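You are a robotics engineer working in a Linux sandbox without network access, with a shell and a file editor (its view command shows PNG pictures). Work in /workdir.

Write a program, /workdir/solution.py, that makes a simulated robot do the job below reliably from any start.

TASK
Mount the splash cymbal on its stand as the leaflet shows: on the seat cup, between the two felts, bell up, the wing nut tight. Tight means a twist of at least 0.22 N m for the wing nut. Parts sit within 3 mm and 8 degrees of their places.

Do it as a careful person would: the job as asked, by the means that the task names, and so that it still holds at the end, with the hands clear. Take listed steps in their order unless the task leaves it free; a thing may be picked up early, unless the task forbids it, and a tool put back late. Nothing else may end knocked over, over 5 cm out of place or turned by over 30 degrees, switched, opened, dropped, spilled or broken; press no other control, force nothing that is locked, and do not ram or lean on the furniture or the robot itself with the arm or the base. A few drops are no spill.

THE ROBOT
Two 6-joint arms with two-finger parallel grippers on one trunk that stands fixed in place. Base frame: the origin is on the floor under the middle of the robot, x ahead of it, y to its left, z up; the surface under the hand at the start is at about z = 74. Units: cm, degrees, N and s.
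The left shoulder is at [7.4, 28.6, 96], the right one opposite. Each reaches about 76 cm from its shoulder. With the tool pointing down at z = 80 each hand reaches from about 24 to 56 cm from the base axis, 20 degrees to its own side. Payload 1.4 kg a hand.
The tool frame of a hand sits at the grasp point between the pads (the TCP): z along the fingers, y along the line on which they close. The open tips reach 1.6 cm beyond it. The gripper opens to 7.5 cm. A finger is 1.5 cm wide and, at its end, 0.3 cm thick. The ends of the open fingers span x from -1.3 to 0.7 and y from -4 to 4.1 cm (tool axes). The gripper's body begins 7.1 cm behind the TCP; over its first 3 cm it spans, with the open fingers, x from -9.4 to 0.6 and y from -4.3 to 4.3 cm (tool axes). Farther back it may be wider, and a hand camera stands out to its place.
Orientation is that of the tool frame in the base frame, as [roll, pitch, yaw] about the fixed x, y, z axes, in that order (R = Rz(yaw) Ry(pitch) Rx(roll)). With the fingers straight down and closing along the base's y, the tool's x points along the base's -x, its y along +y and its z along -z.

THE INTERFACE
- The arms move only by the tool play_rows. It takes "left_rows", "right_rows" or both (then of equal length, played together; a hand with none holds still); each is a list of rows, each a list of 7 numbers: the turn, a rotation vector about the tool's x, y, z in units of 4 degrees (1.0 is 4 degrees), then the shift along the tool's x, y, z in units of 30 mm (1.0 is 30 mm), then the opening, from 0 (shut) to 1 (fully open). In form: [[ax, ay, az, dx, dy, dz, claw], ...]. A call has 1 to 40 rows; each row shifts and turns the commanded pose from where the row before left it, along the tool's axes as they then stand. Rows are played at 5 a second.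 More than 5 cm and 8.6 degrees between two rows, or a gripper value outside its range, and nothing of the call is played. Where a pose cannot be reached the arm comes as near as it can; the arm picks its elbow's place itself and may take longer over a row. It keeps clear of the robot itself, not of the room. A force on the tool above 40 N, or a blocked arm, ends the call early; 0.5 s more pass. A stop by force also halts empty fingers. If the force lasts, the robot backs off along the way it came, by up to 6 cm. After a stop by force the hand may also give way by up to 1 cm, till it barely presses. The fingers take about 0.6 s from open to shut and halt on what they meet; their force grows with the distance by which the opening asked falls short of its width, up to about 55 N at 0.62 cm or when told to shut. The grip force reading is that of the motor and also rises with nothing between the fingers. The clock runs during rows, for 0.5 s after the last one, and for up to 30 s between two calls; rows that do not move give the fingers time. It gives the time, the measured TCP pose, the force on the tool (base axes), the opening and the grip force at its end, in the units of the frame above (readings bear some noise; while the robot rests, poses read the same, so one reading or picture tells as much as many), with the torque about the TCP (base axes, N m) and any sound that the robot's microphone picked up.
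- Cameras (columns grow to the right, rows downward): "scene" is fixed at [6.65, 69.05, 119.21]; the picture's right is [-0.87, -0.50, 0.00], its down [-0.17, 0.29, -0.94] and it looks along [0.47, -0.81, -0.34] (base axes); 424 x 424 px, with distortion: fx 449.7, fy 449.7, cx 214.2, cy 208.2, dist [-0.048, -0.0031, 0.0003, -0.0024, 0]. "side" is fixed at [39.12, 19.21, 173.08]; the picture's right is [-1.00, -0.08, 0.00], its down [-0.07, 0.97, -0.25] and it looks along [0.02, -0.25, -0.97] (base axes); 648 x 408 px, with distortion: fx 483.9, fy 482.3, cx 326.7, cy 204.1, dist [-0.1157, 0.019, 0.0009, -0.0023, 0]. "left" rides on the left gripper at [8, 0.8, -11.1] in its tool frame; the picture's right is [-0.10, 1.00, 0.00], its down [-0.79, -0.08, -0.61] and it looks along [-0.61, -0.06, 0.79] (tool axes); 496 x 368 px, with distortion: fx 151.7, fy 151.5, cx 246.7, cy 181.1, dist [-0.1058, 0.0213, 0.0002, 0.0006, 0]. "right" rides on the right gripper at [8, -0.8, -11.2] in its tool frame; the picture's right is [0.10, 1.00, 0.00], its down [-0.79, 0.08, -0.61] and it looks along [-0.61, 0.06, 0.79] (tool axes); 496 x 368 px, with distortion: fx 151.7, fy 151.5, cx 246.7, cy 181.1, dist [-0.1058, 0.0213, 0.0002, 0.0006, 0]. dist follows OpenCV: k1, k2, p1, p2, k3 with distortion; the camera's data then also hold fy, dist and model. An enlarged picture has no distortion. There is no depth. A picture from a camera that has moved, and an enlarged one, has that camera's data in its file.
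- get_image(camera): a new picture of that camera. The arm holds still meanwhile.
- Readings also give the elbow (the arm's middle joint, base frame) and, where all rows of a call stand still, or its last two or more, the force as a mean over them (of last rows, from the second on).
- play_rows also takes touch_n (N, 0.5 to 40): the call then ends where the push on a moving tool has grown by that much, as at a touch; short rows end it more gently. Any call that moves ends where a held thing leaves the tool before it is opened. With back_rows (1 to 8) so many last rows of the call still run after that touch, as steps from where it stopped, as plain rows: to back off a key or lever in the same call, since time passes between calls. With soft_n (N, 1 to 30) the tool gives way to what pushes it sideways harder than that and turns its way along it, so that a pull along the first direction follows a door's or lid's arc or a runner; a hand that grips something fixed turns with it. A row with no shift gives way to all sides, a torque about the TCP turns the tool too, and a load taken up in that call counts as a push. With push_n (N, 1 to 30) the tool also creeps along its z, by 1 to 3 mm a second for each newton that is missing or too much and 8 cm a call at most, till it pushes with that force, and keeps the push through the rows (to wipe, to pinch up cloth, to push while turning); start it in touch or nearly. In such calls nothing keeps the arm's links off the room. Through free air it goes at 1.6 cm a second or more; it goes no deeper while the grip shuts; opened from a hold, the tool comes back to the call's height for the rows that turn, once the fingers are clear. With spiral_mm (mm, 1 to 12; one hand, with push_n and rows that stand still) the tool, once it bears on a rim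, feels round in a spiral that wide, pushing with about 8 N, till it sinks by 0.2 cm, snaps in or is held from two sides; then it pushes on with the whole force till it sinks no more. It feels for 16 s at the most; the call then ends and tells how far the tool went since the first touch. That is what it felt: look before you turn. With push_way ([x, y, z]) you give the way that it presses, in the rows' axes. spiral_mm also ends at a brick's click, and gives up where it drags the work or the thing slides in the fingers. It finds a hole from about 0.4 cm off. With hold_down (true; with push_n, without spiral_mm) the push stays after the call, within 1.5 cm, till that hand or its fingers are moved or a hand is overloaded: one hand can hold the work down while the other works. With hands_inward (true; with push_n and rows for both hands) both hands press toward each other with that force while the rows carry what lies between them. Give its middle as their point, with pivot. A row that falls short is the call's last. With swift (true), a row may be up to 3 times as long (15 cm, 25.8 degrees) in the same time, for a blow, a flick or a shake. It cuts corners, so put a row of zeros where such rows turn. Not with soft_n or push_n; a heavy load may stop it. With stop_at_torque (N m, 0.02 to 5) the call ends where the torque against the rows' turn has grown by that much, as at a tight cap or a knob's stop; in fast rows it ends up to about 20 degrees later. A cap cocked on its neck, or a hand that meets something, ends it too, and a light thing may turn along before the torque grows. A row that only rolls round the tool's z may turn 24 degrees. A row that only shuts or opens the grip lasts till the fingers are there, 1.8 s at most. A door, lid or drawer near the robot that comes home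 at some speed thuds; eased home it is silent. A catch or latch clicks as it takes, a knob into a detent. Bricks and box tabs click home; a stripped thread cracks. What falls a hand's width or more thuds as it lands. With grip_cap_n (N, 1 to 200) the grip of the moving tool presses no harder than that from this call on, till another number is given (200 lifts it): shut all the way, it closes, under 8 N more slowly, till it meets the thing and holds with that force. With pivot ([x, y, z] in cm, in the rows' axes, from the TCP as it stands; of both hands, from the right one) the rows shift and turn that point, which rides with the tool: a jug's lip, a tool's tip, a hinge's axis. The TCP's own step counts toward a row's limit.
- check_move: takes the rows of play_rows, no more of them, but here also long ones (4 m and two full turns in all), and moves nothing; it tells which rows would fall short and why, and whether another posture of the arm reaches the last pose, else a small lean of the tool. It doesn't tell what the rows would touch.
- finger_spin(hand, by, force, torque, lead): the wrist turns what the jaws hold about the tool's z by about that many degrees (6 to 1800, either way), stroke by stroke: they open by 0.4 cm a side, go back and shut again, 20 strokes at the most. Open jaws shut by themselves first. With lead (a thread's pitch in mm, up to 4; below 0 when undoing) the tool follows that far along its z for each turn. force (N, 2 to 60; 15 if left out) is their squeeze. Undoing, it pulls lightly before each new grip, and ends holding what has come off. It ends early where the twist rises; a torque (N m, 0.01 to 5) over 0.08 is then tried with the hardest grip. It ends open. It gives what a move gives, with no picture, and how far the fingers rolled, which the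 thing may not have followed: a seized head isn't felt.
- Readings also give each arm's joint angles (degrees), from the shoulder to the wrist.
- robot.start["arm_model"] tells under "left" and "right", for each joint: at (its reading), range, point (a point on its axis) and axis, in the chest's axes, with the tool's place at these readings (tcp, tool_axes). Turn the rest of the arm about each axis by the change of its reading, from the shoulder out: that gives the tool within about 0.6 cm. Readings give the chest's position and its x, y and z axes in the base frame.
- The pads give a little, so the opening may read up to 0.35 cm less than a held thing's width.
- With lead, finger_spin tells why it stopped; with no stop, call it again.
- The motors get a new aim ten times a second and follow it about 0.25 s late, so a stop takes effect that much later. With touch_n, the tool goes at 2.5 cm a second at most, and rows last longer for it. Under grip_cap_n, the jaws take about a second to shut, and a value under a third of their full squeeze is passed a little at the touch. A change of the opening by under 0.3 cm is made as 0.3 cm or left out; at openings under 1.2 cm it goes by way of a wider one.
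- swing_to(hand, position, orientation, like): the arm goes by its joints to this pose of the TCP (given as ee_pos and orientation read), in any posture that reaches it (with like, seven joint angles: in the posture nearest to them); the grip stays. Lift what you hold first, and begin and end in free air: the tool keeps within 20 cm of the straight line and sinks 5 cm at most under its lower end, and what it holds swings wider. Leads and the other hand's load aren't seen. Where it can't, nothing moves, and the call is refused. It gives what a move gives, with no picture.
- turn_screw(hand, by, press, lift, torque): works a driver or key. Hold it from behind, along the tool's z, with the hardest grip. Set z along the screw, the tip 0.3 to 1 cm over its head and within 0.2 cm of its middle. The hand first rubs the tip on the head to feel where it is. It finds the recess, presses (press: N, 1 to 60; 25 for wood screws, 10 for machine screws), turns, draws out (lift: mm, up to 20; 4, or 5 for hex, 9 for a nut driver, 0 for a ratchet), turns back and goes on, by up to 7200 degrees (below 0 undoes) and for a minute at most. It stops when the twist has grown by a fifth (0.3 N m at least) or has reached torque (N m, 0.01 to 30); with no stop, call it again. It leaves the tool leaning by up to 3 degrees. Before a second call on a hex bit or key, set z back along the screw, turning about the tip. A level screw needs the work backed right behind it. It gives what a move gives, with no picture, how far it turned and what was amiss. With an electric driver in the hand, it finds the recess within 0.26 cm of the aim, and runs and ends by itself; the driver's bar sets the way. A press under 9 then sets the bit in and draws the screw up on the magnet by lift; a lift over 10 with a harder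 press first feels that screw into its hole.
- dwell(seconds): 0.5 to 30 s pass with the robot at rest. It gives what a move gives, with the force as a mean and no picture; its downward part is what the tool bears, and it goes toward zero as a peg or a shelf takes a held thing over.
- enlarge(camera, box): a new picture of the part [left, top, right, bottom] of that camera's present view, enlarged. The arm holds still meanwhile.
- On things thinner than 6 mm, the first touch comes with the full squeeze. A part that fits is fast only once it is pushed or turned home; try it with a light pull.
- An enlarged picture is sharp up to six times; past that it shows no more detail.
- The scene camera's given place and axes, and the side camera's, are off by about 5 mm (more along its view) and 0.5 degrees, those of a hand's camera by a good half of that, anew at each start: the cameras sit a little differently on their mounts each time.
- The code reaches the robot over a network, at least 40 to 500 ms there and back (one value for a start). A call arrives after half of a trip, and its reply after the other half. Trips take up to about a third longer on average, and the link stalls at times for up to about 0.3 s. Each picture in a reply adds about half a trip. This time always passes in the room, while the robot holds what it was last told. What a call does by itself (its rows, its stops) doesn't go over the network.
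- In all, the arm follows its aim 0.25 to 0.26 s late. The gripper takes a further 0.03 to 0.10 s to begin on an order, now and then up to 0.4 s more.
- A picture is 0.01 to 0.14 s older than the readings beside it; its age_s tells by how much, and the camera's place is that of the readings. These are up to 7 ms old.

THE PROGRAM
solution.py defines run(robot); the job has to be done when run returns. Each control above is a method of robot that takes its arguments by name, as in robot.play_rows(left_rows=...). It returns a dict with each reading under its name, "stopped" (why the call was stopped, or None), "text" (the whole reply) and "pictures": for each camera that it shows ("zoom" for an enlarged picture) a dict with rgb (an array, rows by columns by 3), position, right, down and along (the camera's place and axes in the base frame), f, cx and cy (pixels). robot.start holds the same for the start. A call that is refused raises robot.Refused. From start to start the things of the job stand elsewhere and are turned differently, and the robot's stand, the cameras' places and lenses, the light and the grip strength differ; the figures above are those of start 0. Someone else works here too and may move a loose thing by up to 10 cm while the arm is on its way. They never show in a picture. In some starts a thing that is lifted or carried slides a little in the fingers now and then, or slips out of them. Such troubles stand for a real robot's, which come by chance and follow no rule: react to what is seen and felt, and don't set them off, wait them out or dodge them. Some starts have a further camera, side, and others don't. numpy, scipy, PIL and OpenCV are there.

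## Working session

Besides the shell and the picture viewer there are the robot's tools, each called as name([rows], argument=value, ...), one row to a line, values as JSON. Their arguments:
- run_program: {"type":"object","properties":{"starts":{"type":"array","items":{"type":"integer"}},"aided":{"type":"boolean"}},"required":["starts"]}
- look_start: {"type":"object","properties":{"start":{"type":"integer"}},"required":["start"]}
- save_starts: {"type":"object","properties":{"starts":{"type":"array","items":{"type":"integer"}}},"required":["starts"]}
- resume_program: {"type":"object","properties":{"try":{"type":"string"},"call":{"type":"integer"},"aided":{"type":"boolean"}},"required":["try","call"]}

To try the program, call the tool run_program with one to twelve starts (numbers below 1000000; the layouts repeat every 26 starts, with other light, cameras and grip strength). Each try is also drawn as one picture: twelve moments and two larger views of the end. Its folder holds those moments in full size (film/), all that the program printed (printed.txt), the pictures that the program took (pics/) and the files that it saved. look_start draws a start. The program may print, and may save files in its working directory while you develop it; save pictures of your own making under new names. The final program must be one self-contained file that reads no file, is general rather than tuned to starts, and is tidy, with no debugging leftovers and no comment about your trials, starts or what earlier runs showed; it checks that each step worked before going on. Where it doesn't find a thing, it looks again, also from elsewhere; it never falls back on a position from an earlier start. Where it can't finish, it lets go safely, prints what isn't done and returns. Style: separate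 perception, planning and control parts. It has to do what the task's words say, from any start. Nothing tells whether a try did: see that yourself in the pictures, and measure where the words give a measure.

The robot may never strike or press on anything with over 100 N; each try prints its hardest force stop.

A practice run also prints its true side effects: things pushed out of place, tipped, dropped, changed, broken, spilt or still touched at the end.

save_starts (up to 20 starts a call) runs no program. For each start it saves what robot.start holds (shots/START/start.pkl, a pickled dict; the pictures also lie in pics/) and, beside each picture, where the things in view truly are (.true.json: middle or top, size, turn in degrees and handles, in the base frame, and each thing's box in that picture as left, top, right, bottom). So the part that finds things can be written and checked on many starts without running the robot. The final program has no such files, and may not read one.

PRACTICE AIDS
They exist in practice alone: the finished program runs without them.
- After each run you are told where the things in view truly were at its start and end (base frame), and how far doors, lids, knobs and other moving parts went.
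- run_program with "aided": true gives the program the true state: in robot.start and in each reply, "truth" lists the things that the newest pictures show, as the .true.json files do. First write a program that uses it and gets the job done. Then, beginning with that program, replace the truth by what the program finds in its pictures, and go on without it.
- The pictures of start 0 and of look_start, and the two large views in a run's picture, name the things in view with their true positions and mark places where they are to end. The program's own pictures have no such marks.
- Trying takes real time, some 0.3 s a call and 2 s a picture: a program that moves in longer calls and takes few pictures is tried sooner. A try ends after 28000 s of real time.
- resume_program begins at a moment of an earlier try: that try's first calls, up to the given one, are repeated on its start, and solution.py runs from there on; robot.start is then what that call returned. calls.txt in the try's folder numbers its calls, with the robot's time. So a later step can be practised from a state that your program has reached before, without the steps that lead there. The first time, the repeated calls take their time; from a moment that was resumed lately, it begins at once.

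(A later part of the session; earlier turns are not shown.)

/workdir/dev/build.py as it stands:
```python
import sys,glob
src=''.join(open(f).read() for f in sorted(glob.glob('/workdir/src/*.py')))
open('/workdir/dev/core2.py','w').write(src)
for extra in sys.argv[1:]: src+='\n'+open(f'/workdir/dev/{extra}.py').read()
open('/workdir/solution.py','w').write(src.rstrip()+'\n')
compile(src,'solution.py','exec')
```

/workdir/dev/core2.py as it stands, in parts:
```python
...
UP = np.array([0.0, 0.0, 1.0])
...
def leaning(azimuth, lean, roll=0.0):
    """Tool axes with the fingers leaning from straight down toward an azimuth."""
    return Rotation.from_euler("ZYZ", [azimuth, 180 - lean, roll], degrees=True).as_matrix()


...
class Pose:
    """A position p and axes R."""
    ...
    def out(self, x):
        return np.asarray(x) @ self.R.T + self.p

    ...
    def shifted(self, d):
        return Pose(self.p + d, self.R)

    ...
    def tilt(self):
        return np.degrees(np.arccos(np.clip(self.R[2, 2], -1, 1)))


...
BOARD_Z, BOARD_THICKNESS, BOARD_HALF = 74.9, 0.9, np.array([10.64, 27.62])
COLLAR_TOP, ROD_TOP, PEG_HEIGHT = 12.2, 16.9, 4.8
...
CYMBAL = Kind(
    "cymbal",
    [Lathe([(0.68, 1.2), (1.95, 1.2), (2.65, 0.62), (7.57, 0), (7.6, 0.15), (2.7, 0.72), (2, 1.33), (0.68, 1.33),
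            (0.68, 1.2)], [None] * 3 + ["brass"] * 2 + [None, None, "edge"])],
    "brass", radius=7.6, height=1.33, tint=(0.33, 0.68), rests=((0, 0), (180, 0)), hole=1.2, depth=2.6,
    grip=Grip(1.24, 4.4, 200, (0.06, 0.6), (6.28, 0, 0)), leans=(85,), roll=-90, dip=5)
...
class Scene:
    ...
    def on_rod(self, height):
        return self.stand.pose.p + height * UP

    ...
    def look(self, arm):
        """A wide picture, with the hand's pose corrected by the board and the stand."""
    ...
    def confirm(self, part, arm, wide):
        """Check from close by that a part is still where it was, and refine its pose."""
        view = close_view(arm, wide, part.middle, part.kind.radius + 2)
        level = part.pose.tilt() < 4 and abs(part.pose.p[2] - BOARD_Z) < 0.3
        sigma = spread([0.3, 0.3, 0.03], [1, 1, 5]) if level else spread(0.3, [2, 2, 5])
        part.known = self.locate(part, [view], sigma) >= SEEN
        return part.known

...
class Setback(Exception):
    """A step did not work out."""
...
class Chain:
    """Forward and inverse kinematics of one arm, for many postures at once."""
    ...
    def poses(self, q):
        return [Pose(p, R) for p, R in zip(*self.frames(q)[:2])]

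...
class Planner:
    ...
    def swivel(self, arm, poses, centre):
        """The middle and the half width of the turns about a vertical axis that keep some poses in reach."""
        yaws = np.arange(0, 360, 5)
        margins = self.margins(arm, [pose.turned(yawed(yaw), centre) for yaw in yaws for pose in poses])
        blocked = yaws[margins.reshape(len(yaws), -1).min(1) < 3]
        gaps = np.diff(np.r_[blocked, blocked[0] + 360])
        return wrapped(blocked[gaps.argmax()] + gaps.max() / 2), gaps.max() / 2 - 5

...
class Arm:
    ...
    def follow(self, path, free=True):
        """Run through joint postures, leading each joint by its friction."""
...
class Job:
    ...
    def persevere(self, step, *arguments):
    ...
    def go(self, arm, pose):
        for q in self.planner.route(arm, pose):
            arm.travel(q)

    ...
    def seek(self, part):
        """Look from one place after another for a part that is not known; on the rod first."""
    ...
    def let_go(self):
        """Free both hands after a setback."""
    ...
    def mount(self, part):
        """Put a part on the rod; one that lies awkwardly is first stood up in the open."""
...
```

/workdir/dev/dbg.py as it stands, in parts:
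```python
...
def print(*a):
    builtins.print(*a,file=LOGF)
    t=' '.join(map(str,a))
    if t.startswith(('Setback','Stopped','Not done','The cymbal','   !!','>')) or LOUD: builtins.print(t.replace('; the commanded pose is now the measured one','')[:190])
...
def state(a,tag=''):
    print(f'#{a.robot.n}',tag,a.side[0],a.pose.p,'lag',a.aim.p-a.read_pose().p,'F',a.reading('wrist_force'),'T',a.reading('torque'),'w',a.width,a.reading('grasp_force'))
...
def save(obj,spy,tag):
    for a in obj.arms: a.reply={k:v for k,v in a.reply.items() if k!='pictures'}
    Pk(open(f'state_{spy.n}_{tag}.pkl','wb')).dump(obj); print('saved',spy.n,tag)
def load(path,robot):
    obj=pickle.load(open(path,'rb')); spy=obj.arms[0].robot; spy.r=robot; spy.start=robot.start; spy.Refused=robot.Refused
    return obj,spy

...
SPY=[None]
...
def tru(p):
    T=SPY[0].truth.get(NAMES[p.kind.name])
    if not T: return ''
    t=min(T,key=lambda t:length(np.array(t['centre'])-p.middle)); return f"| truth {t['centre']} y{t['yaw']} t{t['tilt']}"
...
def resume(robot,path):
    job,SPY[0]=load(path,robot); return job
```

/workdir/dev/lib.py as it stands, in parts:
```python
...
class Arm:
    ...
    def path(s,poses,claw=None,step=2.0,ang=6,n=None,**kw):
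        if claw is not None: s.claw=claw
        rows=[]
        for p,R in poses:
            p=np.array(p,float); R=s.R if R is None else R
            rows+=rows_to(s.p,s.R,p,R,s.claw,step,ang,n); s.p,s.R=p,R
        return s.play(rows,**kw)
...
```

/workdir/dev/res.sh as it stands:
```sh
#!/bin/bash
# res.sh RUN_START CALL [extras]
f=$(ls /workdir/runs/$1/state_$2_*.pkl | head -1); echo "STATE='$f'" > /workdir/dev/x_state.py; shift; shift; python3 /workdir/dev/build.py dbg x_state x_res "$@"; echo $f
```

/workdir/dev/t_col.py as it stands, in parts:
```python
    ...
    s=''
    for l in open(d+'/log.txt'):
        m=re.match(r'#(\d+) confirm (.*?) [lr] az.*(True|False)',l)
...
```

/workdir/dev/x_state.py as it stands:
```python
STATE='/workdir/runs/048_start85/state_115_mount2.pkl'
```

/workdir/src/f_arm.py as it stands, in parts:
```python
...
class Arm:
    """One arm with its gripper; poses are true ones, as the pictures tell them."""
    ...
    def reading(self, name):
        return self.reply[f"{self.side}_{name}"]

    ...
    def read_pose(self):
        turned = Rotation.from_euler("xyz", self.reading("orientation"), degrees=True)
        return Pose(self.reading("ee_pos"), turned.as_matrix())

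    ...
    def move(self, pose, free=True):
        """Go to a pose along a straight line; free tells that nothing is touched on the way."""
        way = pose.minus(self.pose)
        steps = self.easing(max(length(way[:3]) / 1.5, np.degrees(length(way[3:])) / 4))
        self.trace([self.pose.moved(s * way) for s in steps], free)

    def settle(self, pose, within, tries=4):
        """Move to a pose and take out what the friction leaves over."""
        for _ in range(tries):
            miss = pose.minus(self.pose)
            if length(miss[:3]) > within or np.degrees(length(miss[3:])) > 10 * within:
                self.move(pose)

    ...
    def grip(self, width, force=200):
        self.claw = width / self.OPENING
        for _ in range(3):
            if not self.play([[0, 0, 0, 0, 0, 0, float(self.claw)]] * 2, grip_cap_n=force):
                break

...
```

View /workdir/runs/052_start104/film.png

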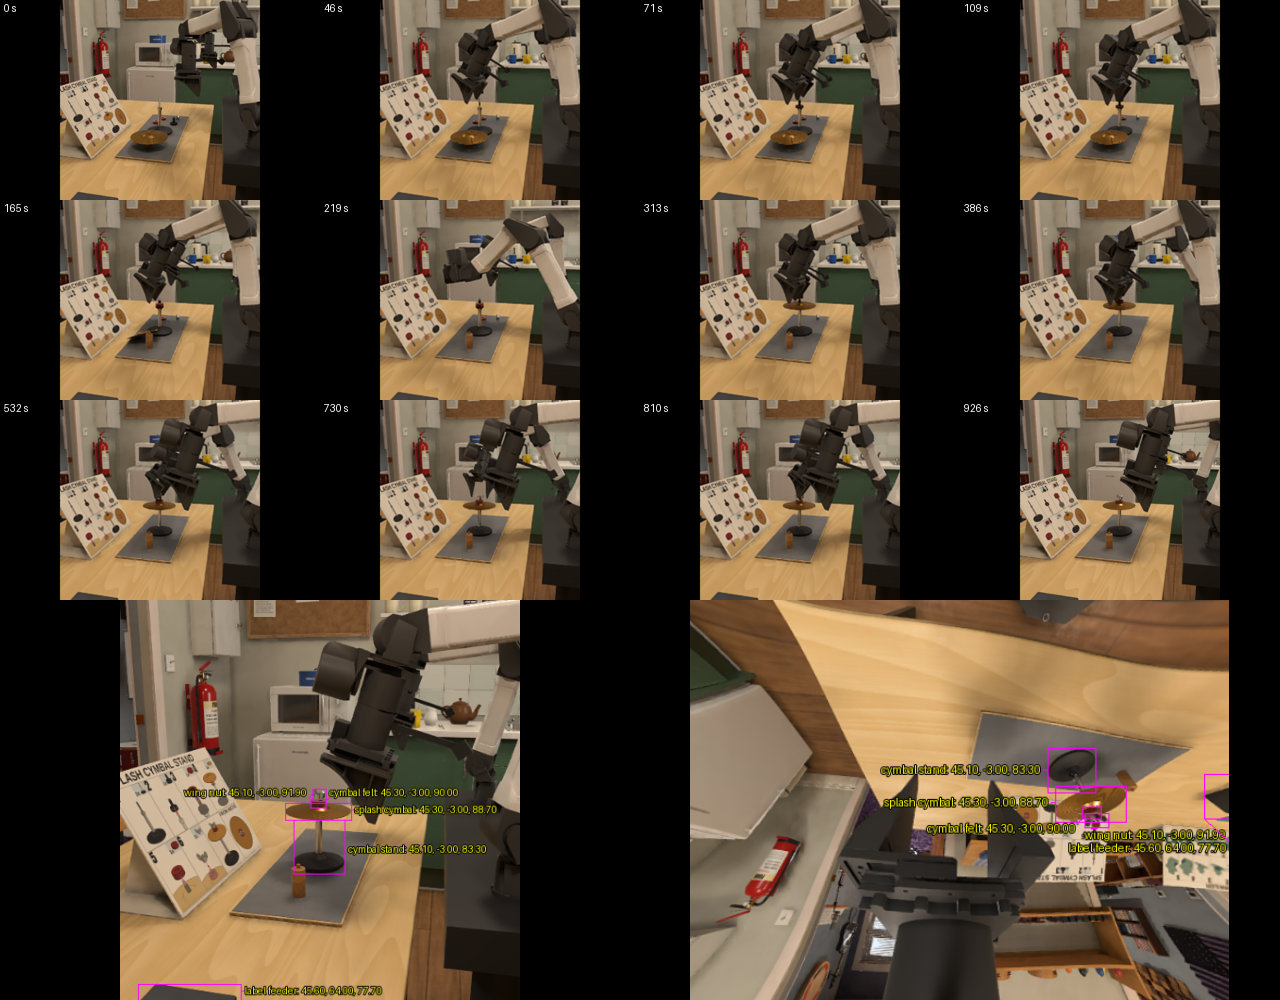

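```bash
cd /workdir; sed -n '/saved.*mount2/,/saved.*mount3/p' runs/052_start104/log.txt | cut -c1-220; sed -n 105,120p runs/052_start104/calls.txt | cut -c1-150; ls runs/052_start104/ov | sed -n 15,50p | tr '\n' ' '; grep -H "sink" runs/052_start*/log.txt | sed 's/runs\///; s/\/log.txt//' | awk '{printf "%s %s %s %s | ", $1,$3,$4,$5} END{print ""}'; sed -n '/saved.*mount1/,/saved.*mount2/p' runs/052_start108/log.txt | cut -c1-220
```

```text
saved 100 mount2
#106 confirm cymbal l az-61 l85 True 0.92 [-0.24 -0.13  0.  ] t0 [array([0.38, 0.68], dtype=float32)]
#112 take True w 0.15 F [0.4, 0.5, -1.4] off [-0.03 -0.12  0.04]
   !! 115 ['heard: thud', 'stopped in row 6 (left hand): the held thing left the tool; the commanded pose is now the measured one']
Setback: the cymbal left the fingers.
> lost cymbal at [44.01  6.58 98.77] w 0.0 from [45.74 14.89 80.36] stand [45.33 -3.31] now [47.2, 8.9, 80.3] yaw-84.0 tilt40
#129 gauge cymbal False 0.14 rod 0.85 hole [-0.01 -0.05 -2.61] t0.0 y-5 d [0. 0. 0.] | truth [49.1, 9.3, 79.0] y-85.0 t28 tint [0.28 0.27] [0.24 0.39] [0.23 0.42] [0.23 0.42]
#132 find cymbal r False 0.64 [0.26 0.42] [45.33 -3.31 88.66] t0 y-5 | truth [49.1, 9.3, 79.0] y-85.0 t28
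#135 find cymbal l True 0.94 [0.37 0.67] [49.14  9.48 77.94] t152 y172 | truth [49.1, 9.3, 79.0] y-85.0 t28
Setback: the cymbal cannot be gripped.
#143 gauge cymbal False 0.15 rod 0.86 hole [-0.03 -0.03 -2.61] t0.0 y172 d [0. 0. 0.] | truth [49.1, 9.3, 79.0] y-85.0 t28 tint [0.29 0.26] [0.23 0.42] [0.23 0.42] [0.23 0.41]
#146 find cymbal r True 0.98 [0.25 0.71] [49.55  9.08 79.07] t28 y52 | truth [49.1, 9.3, 79.0] y-85.0 t28
#151 confirm cymbal l az-40 l56 True 0.91 [-0.07  0.01 -0.1 ] t28 [array([0.41, 0.68], dtype=float32)]
#156 take True w 0.18 F [0.5, 1.0, -1.1] off [ 0.1  -0.06  0.07]
#167 gauge cymbal True 0.99 rod 0.81 hole [-0.2  -0.17  2.83] t4.3 y23 d [-0.25 -0.2   0.39] | truth [44.8, -3.1, 94.1] y-111.0 t4 tint [0.37 0.71] [0.36 0.71] [0.42 0.87] [0.44 0.9 ]
#176 gauge cymbal True 0.99 rod 0.84 hole [ 0.02 -0.1   0.43] t5.1 y23 d [-0.04 -0.04  0.01] | truth [45.0, -3.0, 91.7] y-111.0 t5 tint [0.39 0.8 ] [0.39 0.75] [0.43 0.91] [0.44 0.89]
#187 gauge cymbal True 0.94 rod 0.82 hole [ 0.02 -0.03 -2.41] t5.2 y21 d [ 0.01 -0.01 -0.  ] | truth [45.0, -2.9, 88.9] y-112.0 t5 tint [0.41 0.81] [0.38 0.66] [0.44 0.92]
#187 lower True az-71 l84 F [-1.5, 0.0, -0.6] w 0.18
#196 gauge cymbal True 0.93 rod 0.87 hole [ 0.1  -0.07 -2.62] t0.2 y21 d [ 0.11 -0.07 -0.01] | truth [45.1, -3.1, 88.7] y-111.0 t0 tint [0.38 0.75] [0.36 0.65] [0.32 0.54] [0.31 0.53]
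saved 196 mount3
105 129.2 s get_image
106 129.3 s enlarge
107 132.2 s play_rows
108 133.4 s play_rows
109 136.0 s play_rows
110 137.7 s play_rows
111 138.9 s play_rows
112 140.1 s play_rows
113 142.1 s play_rows
114 144.8 s play_rows
115 146.6 s play_rows
116 146.7 s get_image
117 146.8 s get_image
118 148.2 s play_rows
119 149.4 s play_rows
120 151.2 s play_rows
015_gauge.jpg 016_gauge.jpg 017_gauge.jpg 018_confirm.jpg 019_gauge.jpg 020_gauge.jpg 021_gauge.jpg 022_gauge.jpg 023_gauge.jpg 024_gauge.jpg 025_gauge.jpg 026_gauge.jpg 027_confirm.jpg 028_gauge.jpg 029_gauge.jpg 030_gauge.jpg 031_gauge.jpg 032_find_cymbal.jpg 033_findwide.jpg 034_find_cymbal.jpg 035_gauge.jpg 036_gauge.jpg 037_gauge.jpg 038_gauge.jpg 039_find_cymbal.jpg 040_confirm.jpg 041_gauge.jpg 042_gauge.jpg 043_gauge.jpg 044_gauge.jpg 045_gauge.jpg 046_gauge.jpg 047_gauge.jpg 048_gauge.jpg 049_gauge.jpg 050_gauge.jpg 052_start104:#252 -1.6 4 True | 052_start107:#51 -0.6 2 True | 052_start107:#100 -1.6 2 True | 052_start108:#42 -0.6 2 True | 052_start108:#206 -1.9 3 True | 052_start108:#256 -1.6 2 True | 052_start110:#60 -0.6 2 True | 052_start112:#110 -1.6 3 True | 052_start113:#91 -1.6 2 True | 052_start113:#199 -1.6 2 True | 052_start116:#74 -0.6 2 True | 052_start116:#79 -3.2 2 True | 
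saved 58 mount1
#64 confirm felt r az30 l32 True 0.76 [-0.08 -0.12  0.02] t1 [array([0.65, 0.06], dtype=float32)]
#70 take True w 3.31 F [-0.9, -1.1, 1.5] off [0.09 0.   0.27]
   !! 72 ['heard: thud', 'stopped in row 8 (right hand): the held thing left the tool; the commanded pose is now the measured one']
Setback: the felt left the fingers.
> lost felt at [51.97 -5.94 91.35] w 2.09 from [50.75 -6.27 75.52] stand [45.62  6.16] now [51.5, -4.8, 75.5] yaw-86.0 tilt0 [47.3, -12.1, 75.5] yaw96.0 tilt0
#83 gauge felt False 0.15 rod 0.84 hole [ 0.04  0.04 -3.81] t0.0 y30 d [0. 0. 0.] | truth [51.5, -4.8, 75.5] y-86.0 t0 tint [0.33 0.33] [0.2  0.38]
#85 find felt r True 0.90 [0.61 0.07] [52.2  -5.64 75.51] t1 y-2 | truth [51.5, -4.8, 75.5] y-86.0 t0
#90 confirm felt r az29 l31 True 0.75 [-0.02 -0.06  0.04] t1 [array([0.63, 0.06], dtype=float32)]
#93 take True w 3.28 F [-0.1, -0.4, 1.3] off [ 0.24 -0.02  0.21]
#101 gauge felt True 0.75 rod 0.90 hole [-0.23 -0.    1.68] t0.3 y39 d [-0.16 -0.04 -0.28] | truth [44.8, 7.0, 94.0] y-76.0 t1 tint [0.52 0.08] [0.4  0.11]
#111 gauge felt True 0.68 rod 0.88 hole [-0.03  0.16  0.46] t0.3 y38 d [-0.08  0.06 -0.07] | truth [45.0, 7.2, 92.8] y-76.0 t0 tint [0.52 0.07] [0.42 0.09]
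#120 gauge felt True 0.71 rod 0.87 hole [-0.05  0.19  0.78] t0.3 y39 d [-0.14  0.07 -0.01] | truth [44.9, 7.2, 93.1] y-76.0 t0 tint [0.51 0.07] [0.42 0.11]
#129 gauge felt True 0.69 rod 0.90 hole [-0.08 -0.02  0.36] t0.3 y38 d [ 0.06 -0.1  -0.03] | truth [44.9, 7.0, 92.7] y-76.0 t0 tint [0.51 0.06] [0.42 0.1 ]
#137 gauge felt True 0.78 rod 0.90 hole [ 0.03 -0.07 -1.56] t0.3 y36 d [-0.02 -0.   -0.04] | truth [45.0, 6.9, 90.8] y-76.0 t0 tint [0.48 0.06] [0.45 0.11]
#137 lower True az39 l31 F [0.0, -0.1, 0.2] w 3.28
#143 gauge felt True 0.80 rod 0.86 hole [ 0.03 -0.06 -3.79] t0.7 y36 d [ 0.05 -0.06  0.02] | truth [45.0, 6.9, 88.6] y-76.0 t0 tint [0.65 0.08] [0.51 0.09]
saved 143 mount2
```

```bash
cd /workdir; cat dev/x_drop.py dev/x_cfg.py; python3 - <<'EOF'
import pickle,sys,numpy as np
sys.path.insert(0,'dev')
from core2 import *
np.set_printoptions(precision=1,suppress=True,linewidth=200)
st=pickle.load(open('shots/7/start.pkl','rb')); C={s:Chain(st,s) for s in('left','right')}
for run in '052_start109','052_start113','052_start114':
  k=0
  for f in pickle.load(open(f'runs/{run}/follow.pkl','rb')):
    if f['load']=='cymbal' and k<5:
        k+=1; ch=C[f['side']]; print(run,f['n'],len(f['path']),ch.poses(f['q0'])[0].out([6.28,0,0]),ch.poses(f['q'])[0].out([6.28,0,0]))
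EOF
```

```text
# own test drops: the fingers are opened on purpose between the pick place and the rod
DROPS=globals().get('DROPS',{0:2,1:2,3:3,4:3})
_thread=Job.thread; DR=[None]; LEFT=dict(DROPS)
def _thread2(self,arm,part):
    i=self.scene.parts.index(part)
    if DR[0] is None: DR[0]=np.random.default_rng(int(abs(arm.robot.start['right_ee_pos'][0]*1000+arm.robot.start['pictures']['left']['f']*100))+globals().get('SEED',0))
    if LEFT.get(i,0)>0:
        LEFT[i]-=1; rg=DR[0]; r=rg.uniform(*globals().get('RANGE',(0.3,8))); H=self.planner.threading(arm,part.kind,arm.pose,part.pose)[0]
        d=yawed((-95 if arm.side=='right' and i!=2 else 90)+rg.uniform(-35,35)*(i!=2 or .3))[:,0]*r
        self.go(arm,H.shifted(d+rg.uniform(0,1.5)*UP)); self.scene.look(arm); arm.play([[0,0,0,0,0,0,part.grip.opening/7.5]]*5); arm.claw=part.grip.opening/7.5
        part.known=False; print(f'> DROP {part.kind.name} r {r:.1f} from',part.middle); raise Setback('test drop')
    return _thread(self,arm,part)
Job.thread=_thread2
Job.ATTEMPTS=16
_cheapest=Planner.cheapest
def _ch(s,*a):
    s.scatter=max(s.scatter-3.5,0); return _cheapest(s,*a)
Planner.cheapest=_ch
DROPS={0:1,1:2,3:2,4:5}; SEED=1
052_start109 111 6 [39.9 24.8 80.4] [40.1 24.7 84.3]
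052_start109 112 9 [40.1 24.7 84.3] [40.1 24.7 95.3]
052_start109 113 14 [40.1 24.7 95.3] [39.9  6.7 98.1]
052_start109 114 4 [39.9  6.7 98.1] [40.   6.6 93.7]
052_start109 122 2 [40.   6.6 93.7] [39.9  6.7 93.5]
052_start113 117 6 [50.6 20.4 80.9] [50.4 20.3 84.5]
052_start113 118 8 [50.4 20.3 84.5] [50.4 20.2 95.3]
052_start113 119 15 [50.4 20.2 95.3] [51.2  2.2 97.7]
052_start113 120 5 [51.2  2.2 97.7] [51.1  2.2 93.3]
052_start113 128 3 [51.1  2.2 93.3] [50.6  2.3 93.2]
052_start114 119 6 [44.9 14.9 80.6] [44.9 15.  84.2]
052_start114 120 8 [44.9 15.  84.2] [45.  14.9 94.9]
052_start114 121 9 [45.  14.9 94.9] [42.4  3.4 99.3]
052_start114 122 7 [42.4  3.4 99.3] [45.  -3.2 93.8]
052_start114 130 2 [45.  -3.2 93.8] [45.  -3.  93.7]
```

```bash
cd /workdir; cat > dev/x_cdrop.py <<'EOF'
# own test drop of the cymbal: the fingers are opened on purpose at a random row on the way to the rod
ROW=[None]; _play=Arm.play
def _p(self,rows,**o):
    if ROW[0] is not None and self.load and self.load.kind is CYMBAL:
        if ROW[0]<len(rows):
            k=ROW[0]; ROW[0]=None; self.claw=0.45
            _play(self,rows[:k]+[r[:6]+[0.45] for r in rows[k:k+3]]+[[0]*6+[0.45]]*5,**o)
            self.aim,self.aim_q=self.read_pose(),self.q
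            self.load.known=False; print('> DROP at',self.load.middle); raise Setback('test drop')
        ROW[0]-=len(rows)
    return _play(self,rows,**o)
Arm.play=_p
_thread=Job.thread; ONCE=[True]
def _t(self,arm,part):
    if ONCE[0] and part.kind is CYMBAL:
        ONCE[0]=False; rg=np.random.default_rng(int(abs(arm.robot.start['right_ee_pos'][0]*1000+arm.robot.start['pictures']['left']['f']*100))); ROW[0]=int(rg.integers(3,21))
    return _thread(self,arm,part)
Job.thread=_t
def _do(self):
    self.persevere(self.survey)
    if not globals().get('RECOVER'):
        try: self.mount(self.scene.cymbal)
        except Setback: self.let_go()
        self.arms[0].robot.dwell(seconds=2); save(self,SPY[0],'dropped'); return
    self.persevere(self.mount,self.scene.cymbal)
Job.do=_do
Job.leave=lambda s:None
EOF
python3 dev/build.py dbg x_cdrop
```

```text
(no output)
```

run_program(starts=[0,1,2,3,4,5,6,7,8,9,10,11], aided=true)

```text
start 0: the program ran to its end; ended at 60 s after 36 calls; force stops 0; side effects: none; picture: runs/053_start0/film.png
truly, at the start (base frame, cm): seat cup middle [40.5, -15.5, 76.7], turned -90.0 degrees; cymbal felt middle [50.0, -15.5, 75.5], turned -90.0 degrees; splash cymbal middle [45.0, 15.0, 80.4], turned -90.0 degrees; cymbal felt middle [47.8, -22.2, 75.5], turned -54.0 degrees; wing nut middle [40.0, -24.0, 76.1], turned -65.0 degrees; cymbal stand middle [45.0, -3.0, 83.3], turned -90.0 degrees; grey parts board middle [45.0, -3.0, 77.8], turned -90.0 degrees
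truly, at the end (base frame, cm): seat cup middle [40.5, -15.5, 76.7], turned -90.0 degrees; cymbal felt middle [50.0, -15.5, 75.5], turned -90.0 degrees; splash cymbal middle [39.1, 7.5, 75.7], turned -116.0 degrees; cymbal felt middle [47.8, -22.2, 75.5], turned -54.0 degrees; wing nut middle [40.0, -24.0, 76.1], turned -65.0 degrees; cymbal stand middle [45.0, -3.0, 83.3], turned -90.0 degrees; grey parts board middle [45.0, -3.0, 77.8], turned -90.0 degrees; leaflet middle [72.9, 7.7, 87.3], turned -91.0 degrees
> DROP at [43.3   3.5  99.55]
> lost cymbal at [43.3   3.5  99.55] w 3.36 from [45.86 14.96 80.37] stand [45.7  -3.01] now [39.1, 7.5, 75.7] yaw-116.0 tilt179
Not done: the seat cup is not mounted, the felt is not mounted, the cymbal is not mounted, the felt is not mounted, the wing nut is not mounted, the wing nut is not tight.

start 1: the program ran to its end; ended at 63 s after 40 calls; force stops 0; side effects: none; picture: runs/053_start1/film.png
truly, at the start (base frame, cm): seat cup middle [45.5, -15.5, 76.7], turned -90.0 degrees; cymbal felt middle [55.1, -17.3, 75.5], turned 28.0 degrees; splash cymbal middle [50.0, 15.0, 80.4], turned -90.0 degrees; cymbal felt middle [54.0, -24.0, 75.5], turned -90.0 degrees; wing nut middle [45.0, -24.0, 76.1], turned -65.0 degrees; cymbal stand middle [50.0, -3.0, 83.3], turned -90.0 degrees; grey parts board middle [50.0, -3.0, 77.8], turned -90.0 degrees
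truly, at the end (base frame, cm): seat cup middle [45.5, -15.5, 76.7], turned -90.0 degrees; cymbal felt middle [55.1, -17.3, 75.5], turned 28.0 degrees; splash cymbal middle [46.0, 0.8, 81.5], turned -127.0 degrees; cymbal felt middle [54.0, -24.0, 75.5], turned -90.0 degrees; wing nut middle [45.0, -24.0, 76.1], turned -65.0 degrees; cymbal stand middle [50.0, -3.0, 83.3], turned -90.0 degrees; leaflet middle [76.8, 2.6, 87.3], turned -91.0 degrees; grey parts board middle [50.0, -3.0, 77.8], turned -90.0 degrees
> DROP at [50.72 -2.03 98.51]
> lost cymbal at [50.72 -2.03 98.51] w 3.36 from [50.36 15.06 80.33] stand [50.63 -3.02] now [46.0, 0.8, 81.5] yaw-127.0 tilt57
Not done: the seat cup is not mounted, the felt is not mounted, the cymbal is not mounted, the felt is not mounted, the wing nut is not mounted, the wing nut is not tight.

start 2: the program ran to its end; ended at 73 s after 41 calls; force stops 0; side effects: none; picture: runs/053_start2/film.png
truly, at the start (base frame, cm): seat cup middle [45.5, -10.5, 76.7], turned -90.0 degrees; cymbal felt middle [55.3, -8.7, 75.5], turned 7.0 degrees; splash cymbal middle [50.0, 20.0, 80.4], turned -90.0 degrees; cymbal felt middle [52.5, -18.6, 75.5], turned 59.0 degrees; wing nut middle [45.0, -19.0, 76.1], turned -65.0 degrees; cymbal stand middle [50.0, 2.0, 83.3], turned -90.0 degrees; grey parts board middle [50.0, 2.0, 77.8], turned -90.0 degrees
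truly, at the end (base frame, cm): seat cup middle [45.5, -10.5, 76.7], turned -90.0 degrees; cymbal felt middle [55.3, -8.7, 75.5], turned 7.0 degrees; splash cymbal middle [58.9, 18.5, 75.6], turned -54.0 degrees; cymbal felt middle [52.5, -18.6, 75.5], turned 59.0 degrees; wing nut middle [45.0, -19.0, 76.1], turned -65.0 degrees; cymbal stand middle [50.0, 2.0, 83.3], turned -90.0 degrees; grey parts board middle [50.0, 2.0, 77.8], turned -90.0 degrees; leaflet middle [84.4, 0.0, 87.3], turned -106.0 degrees
   !! 33 ['heard: thud', 'stopped in row 7 (left hand): the held thing left the tool']
> DROP at [51.19 11.96 96.68]
> lost cymbal at [51.19 11.96 96.68] w 0.0 from [50.6  20.01 80.39] stand [50.44  2.48] now [58.9, 18.5, 75.6] yaw-54.0 tilt0
Not done: the seat cup is not mounted, the felt is not mounted, the cymbal is not mounted, the felt is not mounted, the wing nut is not mounted, the wing nut is not tight.

start 3: the program ran to its end; ended at 53 s after 35 calls; force stops 0; side effects: none; picture: runs/053_start3/film.png
truly, at the start (base frame, cm): seat cup middle [41.7, -10.3, 76.7], turned -16.0 degrees; cymbal felt middle [50.0, -10.5, 75.5], turned -90.0 degrees; splash cymbal middle [45.0, 20.0, 80.4], turned -90.0 degrees; cymbal felt middle [49.0, -19.0, 75.5], turned -90.0 degrees; wing nut middle [40.0, -19.0, 76.1], turned -65.0 degrees; cymbal stand middle [45.0, 2.0, 83.3], turned -90.0 degrees; grey parts board middle [45.0, 2.0, 77.8], turned -90.0 degrees
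truly, at the end (base frame, cm): seat cup middle [41.7, -10.3, 76.7], turned -16.0 degrees; cymbal felt middle [50.0, -10.5, 75.5], turned -90.0 degrees; splash cymbal middle [33.7, 11.5, 75.5], turned 150.0 degrees; cymbal felt middle [49.0, -19.0, 75.5], turned -90.0 degrees; wing nut middle [40.0, -19.0, 76.1], turned -65.0 degrees; cymbal stand middle [45.0, 2.0, 83.3], turned -90.0 degrees; grey parts board middle [45.0, 2.0, 77.8], turned -90.0 degrees; leaflet middle [78.9, 7.5, 87.3], turned -108.0 degrees
> DROP at [44.41  6.79 97.72]
> lost cymbal at [44.41  6.79 97.72] w 3.37 from [45.03 20.44 80.4 ] stand [45.64  2.62] now [33.7, 11.5, 75.5] yaw150.0 tilt165
Not done: the seat cup is not mounted, the felt is not mounted, the cymbal is not mounted, the felt is not mounted, the wing nut is not mounted, the wing nut is not tight.

start 4: the program ran to its end; ended at 55 s after 36 calls; force stops 0; side effects: none; picture: runs/053_start4/film.png
truly, at the start (base frame, cm): seat cup middle [39.7, -7.1, 76.7], turned -104.0 degrees; cymbal felt middle [50.0, -5.5, 75.5], turned -90.0 degrees; splash cymbal middle [45.0, 25.0, 80.4], turned -90.0 degrees; cymbal felt middle [47.3, -12.1, 75.5], turned 96.0 degrees; wing nut middle [40.0, -14.0, 76.1], turned -65.0 degrees; cymbal stand middle [45.0, 7.0, 83.3], turned -90.0 degrees; grey parts board middle [45.0, 7.0, 77.8], turned -90.0 degrees
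truly, at the end (base frame, cm): seat cup middle [39.7, -7.1, 76.7], turned -104.0 degrees; cymbal felt middle [50.0, -5.5, 75.5], turned -90.0 degrees; splash cymbal middle [38.9, 14.5, 75.8], turned 39.0 degrees; cymbal felt middle [47.3, -12.1, 75.5], turned 96.0 degrees; wing nut middle [40.0, -14.0, 76.1], turned -65.0 degrees; cymbal stand middle [45.0, 7.0, 83.3], turned -90.0 degrees; leaflet middle [75.4, 16.0, 87.3], turned -77.0 degrees; grey parts board middle [45.0, 7.0, 77.8], turned -90.0 degrees
> DROP at [46.17 10.09 98.14]
> lost cymbal at [46.17 10.09 98.14] w 3.37 from [45.64 24.26 80.41] stand [45.62  6.31] now [38.9, 14.5, 75.8] yaw39.0 tilt176
Not done: the seat cup is not mounted, the felt is not mounted, the cymbal is not mounted, the felt is not mounted, the wing nut is not mounted, the wing nut is not tight.

start 5: the program ran to its end; ended at 60 s after 36 calls; force stops 0; side effects: none; picture: runs/053_start5/film.png
truly, at the start (base frame, cm): seat cup middle [35.5, -5.5, 76.7], turned -90.0 degrees; cymbal felt middle [45.0, -5.5, 75.5], turned -90.0 degrees; splash cymbal middle [40.0, 25.0, 80.4], turned -90.0 degrees; cymbal felt middle [42.5, -11.6, 75.5], turned -135.0 degrees; wing nut middle [35.0, -14.0, 76.1], turned -65.0 degrees; cymbal stand middle [40.0, 7.0, 83.3], turned -90.0 degrees; grey parts board middle [40.0, 7.0, 77.8], turned -90.0 degrees; leaflet middle [69.8, 8.9, 87.3], turned -87.0 degrees
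truly, at the end (base frame, cm): seat cup middle [35.5, -5.5, 76.7], turned -90.0 degrees; cymbal felt middle [45.0, -5.5, 75.5], turned -90.0 degrees; splash cymbal middle [33.9, 18.2, 75.6], turned -175.0 degrees; cymbal felt middle [42.5, -11.6, 75.5], turned -135.0 degrees; wing nut middle [35.0, -14.0, 76.1], turned -65.0 degrees; cymbal stand middle [40.0, 7.0, 83.3], turned -90.0 degrees; leaflet middle [69.8, 8.9, 87.3], turned -87.0 degrees; grey parts board middle [40.0, 7.0, 77.8], turned -90.0 degrees
> DROP at [40.79  7.42 98.56]
> lost cymbal at [40.79  7.42 98.56] w 3.38 from [40.83 24.94 80.41] stand [40.67  7.09] now [33.9, 18.2, 75.6] yaw-175.0 tilt179
Not done: the seat cup is not mounted, the felt is not mounted, the cymbal is not mounted, the felt is not mounted, the wing nut is not mounted, the wing nut is not tight.

start 6: the program ran to its end; ended at 54 s after 36 calls; force stops 0; side effects: none; picture: runs/053_start6/film.png
truly, at the start (base frame, cm): seat cup middle [37.0, -6.3, 76.7], turned -19.0 degrees; cymbal felt middle [45.0, -5.5, 75.5], turned -90.0 degrees; splash cymbal middle [40.0, 25.0, 80.4], turned -90.0 degrees; cymbal felt middle [42.6, -15.4, 75.5], turned 73.0 degrees; wing nut middle [35.0, -14.0, 76.1], turned -65.0 degrees; cymbal stand middle [40.0, 7.0, 83.3], turned -90.0 degrees; grey parts board middle [40.0, 7.0, 77.8], turned -90.0 degrees
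truly, at the end (base frame, cm): seat cup middle [37.0, -6.3, 76.7], turned -19.0 degrees; cymbal felt middle [45.0, -5.5, 75.5], turned -90.0 degrees; splash cymbal middle [34.3, 15.8, 75.7], turned -76.0 degrees; cymbal felt middle [42.6, -15.4, 75.5], turned 73.0 degrees; wing nut middle [35.0, -14.0, 76.1], turned -65.0 degrees; cymbal stand middle [40.0, 7.0, 83.3], turned -90.0 degrees; grey parts board middle [40.0, 7.0, 77.8], turned -90.0 degrees; leaflet middle [73.0, -0.6, 87.3], turned -91.0 degrees
   !! 28 ['heard: thud']
> DROP at [41.08  9.87 98.61]
> lost cymbal at [41.08  9.87 98.61] w 3.36 from [40.31 25.38 80.44] stand [40.49  7.63] now [34.3, 15.8, 75.7] yaw-76.0 tilt177
Not done: the seat cup is not mounted, the felt is not mounted, the cymbal is not mounted, the felt is not mounted, the wing nut is not mounted, the wing nut is not tight.

start 7: the program ran to its end; ended at 57 s after 33 calls; force stops 0; side effects: none; picture: runs/053_start7/film.png
truly, at the start (base frame, cm): seat cup middle [41.4, -6.7, 76.7], turned 14.0 degrees; cymbal felt middle [50.0, -5.5, 75.5], turned -90.0 degrees; splash cymbal middle [45.0, 25.0, 80.4], turned -90.0 degrees; cymbal felt middle [50.8, -12.1, 75.5], turned -4.0 degrees; wing nut middle [40.0, -14.0, 76.1], turned -65.0 degrees; cymbal stand middle [45.0, 7.0, 83.3], turned -90.0 degrees; grey parts board middle [45.0, 7.0, 77.8], turned -90.0 degrees
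truly, at the end (base frame, cm): seat cup middle [41.4, -6.7, 76.7], turned 14.0 degrees; cymbal felt middle [50.0, -5.5, 75.5], turned -90.0 degrees; splash cymbal middle [44.9, 32.4, 78.2], turned -66.0 degrees; cymbal felt middle [50.8, -12.1, 75.5], turned -4.0 degrees; wing nut middle [40.0, -14.0, 76.1], turned -65.0 degrees; cymbal stand middle [45.0, 7.0, 83.3], turned -90.0 degrees; grey parts board middle [45.0, 7.0, 77.8], turned -90.0 degrees; leaflet middle [78.3, -5.1, 87.3], turned -98.0 degrees
> DROP at [46.54 17.59 96.77]
> lost cymbal at [46.54 17.59 96.77] w 3.38 from [45.7  25.13 80.38] stand [45.66  7.28] now [44.9, 32.4, 78.2] yaw-66.0 tilt29
Not done: the seat cup is not mounted, the felt is not mounted, the cymbal is not mounted, the felt is not mounted, the wing nut is not mounted, the wing nut is not tight.

start 8: the program ran to its end; ended at 71 s after 36 calls; force stops 0; side effects: none; picture: runs/053_start8/film.png
truly, at the start (base frame, cm): seat cup middle [41.3, -10.6, 76.7], turned 149.0 degrees; cymbal felt middle [50.0, -10.5, 75.5], turned -90.0 degrees; splash cymbal middle [45.0, 20.0, 80.4], turned -90.0 degrees; cymbal felt middle [49.0, -19.0, 75.5], turned -90.0 degrees; wing nut middle [40.9, -21.1, 75.8], turned -122.0 degrees; cymbal stand middle [45.0, 2.0, 83.3], turned -90.0 degrees; grey parts board middle [45.0, 2.0, 77.8], turned -90.0 degrees
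truly, at the end (base frame, cm): seat cup middle [41.3, -10.6, 76.7], turned 149.0 degrees; cymbal felt middle [50.0, -10.5, 75.5], turned -90.0 degrees; splash cymbal middle [39.4, 9.9, 75.8], turned -115.0 degrees; cymbal felt middle [49.0, -19.0, 75.5], turned -90.0 degrees; wing nut middle [41.0, -20.9, 75.8], turned -122.0 degrees; cymbal stand middle [45.0, 2.0, 83.3], turned -90.0 degrees; grey parts board middle [45.0, 2.0, 77.8], turned -90.0 degrees; leaflet middle [79.4, -2.7, 87.3], turned -100.0 degrees
   !! 28 ['heard: thud']
> DROP at [42.98  8.77 99.5 ]
> lost cymbal at [42.98  8.77 99.5 ] w 3.37 from [45.61 20.03 80.4 ] stand [45.58  2.16] now [39.4, 9.9, 75.8] yaw-115.0 tilt175
Not done: the seat cup is not mounted, the felt is not mounted, the cymbal is not mounted, the felt is not mounted, the wing nut is not mounted, the wing nut is not tight.

start 9: the program ran to its end; ended at 64 s after 34 calls; force stops 0; side effects: none; picture: runs/053_start9/film.png
truly, at the start (base frame, cm): seat cup middle [45.5, -10.5, 76.7], turned -90.0 degrees; cymbal felt middle [55.0, -10.5, 75.5], turned -90.0 degrees; splash cymbal middle [50.0, 20.0, 80.4], turned -90.0 degrees; cymbal felt middle [52.2, -18.7, 75.5], turned -63.0 degrees; wing nut middle [45.0, -19.0, 76.1], turned -65.0 degrees; cymbal stand middle [50.0, 2.0, 83.3], turned -90.0 degrees; grey parts board middle [50.0, 2.0, 77.8], turned -90.0 degrees
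truly, at the end (base frame, cm): seat cup middle [45.5, -10.5, 76.7], turned -90.0 degrees; cymbal felt middle [55.0, -10.5, 75.5], turned -90.0 degrees; splash cymbal middle [36.0, -3.0, 74.8], turned -115.0 degrees; cymbal felt middle [52.2, -18.7, 75.5], turned -63.0 degrees; wing nut middle [45.0, -19.0, 76.1], turned -65.0 degrees; cymbal stand middle [50.0, 2.0, 83.3], turned -90.0 degrees; grey parts board middle [50.0, 2.0, 77.8], turned -90.0 degrees; leaflet middle [77.6, -10.6, 87.3], turned -100.0 degrees
> DROP at [50.63  3.13 98.88]
> lost cymbal at [50.63  3.13 98.88] w 3.36 from [50.04 20.58 80.33] stand [50.5   2.45] now [36.0, -3.0, 74.8] yaw-115.0 tilt177
Not done: the seat cup is not mounted, the felt is not mounted, the cymbal is not mounted, the felt is not mounted, the wing nut is not mounted, the wing nut is not tight.

start 10: the program ran to its end; ended at 75 s after 37 calls; force stops 0; side effects: none; picture: runs/053_start10/film.png
truly, at the start (base frame, cm): seat cup middle [40.5, -15.5, 76.7], turned -90.0 degrees; cymbal felt middle [50.0, -15.5, 75.5], turned -90.0 degrees; splash cymbal middle [45.0, 15.0, 80.4], turned -90.0 degrees; cymbal felt middle [49.0, -24.0, 75.5], turned -90.0 degrees; wing nut middle [40.5, -23.4, 75.8], turned 112.0 degrees; cymbal stand middle [45.0, -3.0, 83.3], turned -90.0 degrees; grey parts board middle [45.0, -3.0, 77.8], turned -90.0 degrees
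truly, at the end (base frame, cm): seat cup middle [40.5, -15.5, 76.7], turned -90.0 degrees; cymbal felt middle [50.0, -15.5, 75.5], turned -90.0 degrees; splash cymbal middle [33.1, 1.4, 75.4], turned -61.0 degrees; cymbal felt middle [49.0, -24.0, 75.5], turned -90.0 degrees; wing nut middle [40.4, -23.2, 75.8], turned 112.0 degrees; cymbal stand middle [45.0, -3.0, 83.3], turned -90.0 degrees; grey parts board middle [45.0, -3.0, 77.8], turned -90.0 degrees; leaflet middle [78.8, 6.5, 87.3], turned -89.0 degrees
   !! 29 ['heard: thud']
> DROP at [43.53  3.63 99.68]
> lost cymbal at [43.53  3.63 99.68] w 3.34 from [45.73 14.92 80.4 ] stand [45.59 -3.07] now [33.1, 1.4, 75.4] yaw-61.0 tilt166
Not done: the seat cup is not mounted, the felt is not mounted, the cymbal is not mounted, the felt is not mounted, the wing nut is not mounted, the wing nut is not tight.

start 11: the program ran to its end; ended at 52 s after 34 calls; force stops 0; side effects: none; picture: runs/053_start11/film.png
truly, at the start (base frame, cm): seat cup middle [44.3, -19.3, 76.7], turned -155.0 degrees; cymbal felt middle [55.0, -20.5, 75.5], turned -90.0 degrees; splash cymbal middle [50.0, 10.0, 80.4], turned -90.0 degrees; cymbal felt middle [54.0, -29.0, 75.5], turned -90.0 degrees; wing nut middle [45.0, -29.0, 76.1], turned -65.0 degrees; cymbal stand middle [50.0, -8.0, 83.3], turned -90.0 degrees; grey parts board middle [50.0, -8.0, 77.8], turned -90.0 degrees
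truly, at the end (base frame, cm): seat cup middle [44.3, -19.3, 76.7], turned -155.0 degrees; cymbal felt middle [55.0, -20.5, 75.5], turned -90.0 degrees; splash cymbal middle [60.0, 26.6, 75.2], turned -46.0 degrees; cymbal felt middle [54.0, -29.0, 75.5], turned -90.0 degrees; wing nut middle [45.0, -29.0, 76.1], turned -65.0 degrees; cymbal stand middle [50.0, -8.0, 83.3], turned -90.0 degrees; grey parts board middle [50.0, -8.0, 77.8], turned -90.0 degrees; leaflet middle [84.8, -8.4, 87.3], turned -102.0 degrees
   !! 26 ['heard: thud']
> DROP at [ 51.03   7.56 100.58]
> lost cymbal at [ 51.03   7.56 100.58] w 3.35 from [50.5  10.35 80.37] stand [50.57 -7.6 ] now [60.0, 26.6, 75.2] yaw-46.0 tilt4
Not done: the seat cup is not mounted, the felt is not mounted, the cymbal is not mounted, the felt is not mounted, the wing nut is not mounted, the wing nut is not tight.
```

```bash
cd /workdir; ls runs/053_start2/*.pkl; python3 - <<'EOF'
import pickle,numpy as np
st=pickle.load(open('/workdir/shots/7/start.pkl','rb'))
for s in 'left','right': print(s,st['arm_model'][s]['range'],st['arm_model'][s]['at'])
EOF
cat > dev/x_bell.py <<'EOF'
def run(robot):
    job=resume(robot,STATE); sc=job.scene; part=sc.cymbal; arm=job.arms[1]
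    job.seek(part); print('> found',part.pose.p,part.pose.tilt(),tru(part))
    for lean,z,force in (25,0.75,200),(25,0.75,10),(25,1.0,30):
        R=leaning(-10,lean); tip=part.pose.p+z*UP
        pose=Pose(tip-R@[0.5,0,1.6],R)
        arm.grip(6.0); job.go(arm,pose.shifted(4*UP)); w=sc.look(arm); sc.confirm(part,arm,w)
        pose=Pose(part.pose.p+z*UP-R@[0.5,0,1.6],R)
        arm.settle(pose.shifted(UP),0.15); arm.move(pose.shifted(-0.3*UP),free=False); state(arm,'down')
        arm.grip(4.6,force); print('> shut',arm.width,arm.reading('grasp_force'),arm.pose.p-pose.p,arm.reading('wrist_force'))
        arm.grip(3.6,force); print('> shut',arm.width,arm.reading('grasp_force'),arm.pose.p-pose.p,arm.reading('wrist_force'))
        arm.move(arm.pose.shifted(3*UP),free=False); w=sc.look(arm); print('> lifted',arm.width,tru(part))
        arm.grip(6.0)
EOF
bash dev/res.sh 053_start2 $(ls runs/053_start2/state_*dropped.pkl | sed 's/.*state_//; s/_.*//') x_bell
```

```text
runs/053_start2/follow.pkl
runs/053_start2/state_0_survey.pkl
runs/053_start2/state_40_dropped.pkl
left [[-148.0, 173.0], [-88.0, 118.0], [0.0, 0.0], [2.0, 175.0], [-88.0, 88.0], [2.0, 178.0], [-118.0, 118.0]] [32.43, 17.86, 0.0, 84.3, 77.6, 89.58, 32.09]
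right [[-148.0, 173.0], [-88.0, 118.0], [0.0, 0.0], [2.0, 175.0], [-88.0, 88.0], [2.0, 178.0], [-118.0, 118.0]] [30.26, 14.03, 0.0, 89.44, 76.2, 89.54, 30.07]
/workdir/runs/053_start2/state_40_dropped.pkl
```

resume_program(try="053_start2", call=40, aided=true)

```text
start 2: the program ran to its end; ended at 156 s after 52 calls; force stops 0; side effects: none; picture: runs/054_start2/film.png
truly, at the start (base frame, cm): seat cup middle [45.5, -10.5, 76.7], turned -90.0 degrees; cymbal felt middle [55.3, -8.7, 75.5], turned 7.0 degrees; splash cymbal middle [50.0, 20.0, 80.4], turned -90.0 degrees; cymbal felt middle [52.5, -18.6, 75.5], turned 59.0 degrees; wing nut middle [45.0, -19.0, 76.1], turned -65.0 degrees; cymbal stand middle [50.0, 2.0, 83.3], turned -90.0 degrees; grey parts board middle [50.0, 2.0, 77.8], turned -90.0 degrees
truly, at the end (base frame, cm): seat cup middle [45.5, -10.5, 76.7], turned -90.0 degrees; cymbal felt middle [55.3, -8.7, 75.5], turned 7.0 degrees; splash cymbal middle [59.1, 18.4, 75.6], turned -56.0 degrees; cymbal felt middle [52.5, -18.6, 75.5], turned 59.0 degrees; wing nut middle [45.0, -19.0, 76.1], turned -65.0 degrees; cymbal stand middle [50.0, 2.0, 83.3], turned -90.0 degrees; grey parts board middle [50.0, 2.0, 77.8], turned -90.0 degrees; leaflet middle [84.4, 0.0, 87.3], turned -106.0 degrees
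> found [59.39 18.7  74.89] 0.21306153470763972 | truth [58.9, 18.5, 75.6] y-54.0 t0
> shut 4.63 0.7 [ 0.49 -0.18  0.37] [-0.3, -0.5, 1.8]
> shut 3.62 0.0 [ 0.95 -0.29  0.59] [-1.2, 0.5, 2.3]
> lifted 3.62 | truth [59.0, 18.4, 75.6] y-55.0 t0
> shut 4.63 0.9 [0.41 0.03 0.28] [-1.1, 0.1, 3.9]
> shut 3.72 0.5 [ 0.88 -0.11  0.48] [0.9, 0.7, 2.4]
> lifted 3.72 | truth [59.0, 18.4, 75.6] y-55.0 t0
> shut 4.63 1.6 [ 0.14 -0.02  0.04] [-1.0, 0.8, 2.2]
> shut 3.53 0.0 [ 0.4  -0.06  0.26] [-0.1, 0.1, 3.2]
> lifted 3.53 | truth [59.1, 18.4, 75.6] y-56.0 t0
```

```bash
cd /workdir; cat dev/t_peg.py | head -30; cat > dev/t_scoop.py <<'EOF'
import pickle,sys,numpy as np
sys.path.insert(0,'dev')
from core2 import *
np.set_printoptions(precision=1,suppress=True,linewidth=200)
class Rb: pass
rb=Rb(); rb.start=pickle.load(open('shots/7/start.pkl','rb'))
job=Job(rb); sc=job.scene; pl=job.planner
for S in (45,-3),(50,-3),(50,2),(45,2),(45,7),(40,7),(50,-8):
    sc.board.pose=Pose([*S,BOARD_Z]); sc.stand.pose=Pose([*S,BOARD_Z]); sc.stand.known=True; sc.peg.pose=Pose([S[0],S[1]+18,BOARD_Z])
    for arm in job.arms:
        out=[]
        for name,top,hs in ('rod',sc.on_rod(ROD_TOP),(2.2,-2.6)),('peg',sc.peg.pose.p+6*UP,(0,4)):
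          for dip in 5,15:
            for roll in -90,90:
                R=leaning(0,98-dip,roll*arm.sign); poses=[Pose(top+h*UP-R@[0,0,8.1],R) for h in hs]
                m,h=pl.swivel(arm,poses,top); out.append(f'{name}{dip}/{roll}:{m:.0f}±{h:.0f}' if h>=0 else '')
        print(S,arm.side,*out)
EOF
python3 dev/build.py; python3 dev/t_scoop.py
```

```text
import sys; sys.path.insert(0,'/workdir/dev')
from t_plan import *
for k in map(int,sys.argv[1:]):
    job=make(k); sc=job.scene; pl=job.planner; S=sc.stand.pose.p
    for p in sc.parts[:3]: p.pose=Pose(sc.on_rod(p.seat)); p.mounted=True
    c=sc.cymbal; a,P=pl.cheapest(pl.takings(c),'x'); setq(a,a.joints_for([P])[0][0]); a.load=c; c.pose=c.gripped(a.pose); c.mounted=False; setw(a,.2); setq(a,a.joints_for([P.shifted(4*UP)])[0][0])
    o=list(pl.setting_down(a,c,a.pose,c.pose)); print(k,S,sc.peg.pose.p,a.side,al(P),c.pose.tilt(),[(round(float(x[0]),1),al(x[1]),round(x[1].p[2],1).item()) for x in o])
(45, -3) right   rod15/-90:75±20 rod15/90:75±5   peg15/-90:102±8 peg15/90:82±2
(45, -3) left   rod15/-90:-78±22 rod15/90:-78±8   peg15/-90:-70±10 peg15/90:35±5
(50, -3) right   rod15/-90:68±22 rod15/90:-15±15   peg15/-90:35±25 peg15/90:58±28
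(50, -3) left rod5/-90:-85±5  rod15/-90:-48±48 rod15/90:-52±32   peg15/-90:-68±12 peg15/90:28±12
(50, 2) right rod5/-90:82±2  rod15/-90:65±30 rod15/90:70±15   peg15/-90:38±22 peg15/90:62±22
(50, 2) left   rod15/-90:-68±28 rod15/90:15±15   peg15/-90:-62±12 peg15/90:35±10
(45, 2) right   rod15/-90:78±22 rod15/90:78±8   peg15/-90:48±12 peg15/90:70±15
(45, 2) left   rod15/-90:-75±20 rod15/90:-75±5   peg15/-90:-62±12 peg15/90:38±8
(45, 7) right   rod15/-90:75±30 rod15/90:78±12   peg15/-90:48±12 peg15/90:70±15
(45, 7) left   rod15/-90:-72±18 rod15/90:25±5   peg15/-90:-55±10 peg15/90:40±10
(40, 7) right   rod15/-90:85±25 rod15/90:85±5   peg15/-90:102±8 peg15/90:78±8
(40, 7) left   rod15/-90:-75±15 rod15/90:-75±0   peg15/-90:-55±10 peg15/90:45±0
(50, -8) right   rod15/-90:65±20 rod15/90:-20±15   peg15/-90:58±2 peg15/90:78±8
(50, -8) left rod5/-90:-82±12  rod15/-90:-45±55 rod15/90:-58±32   peg15/-90:-70±15 peg15/90:22±12
```

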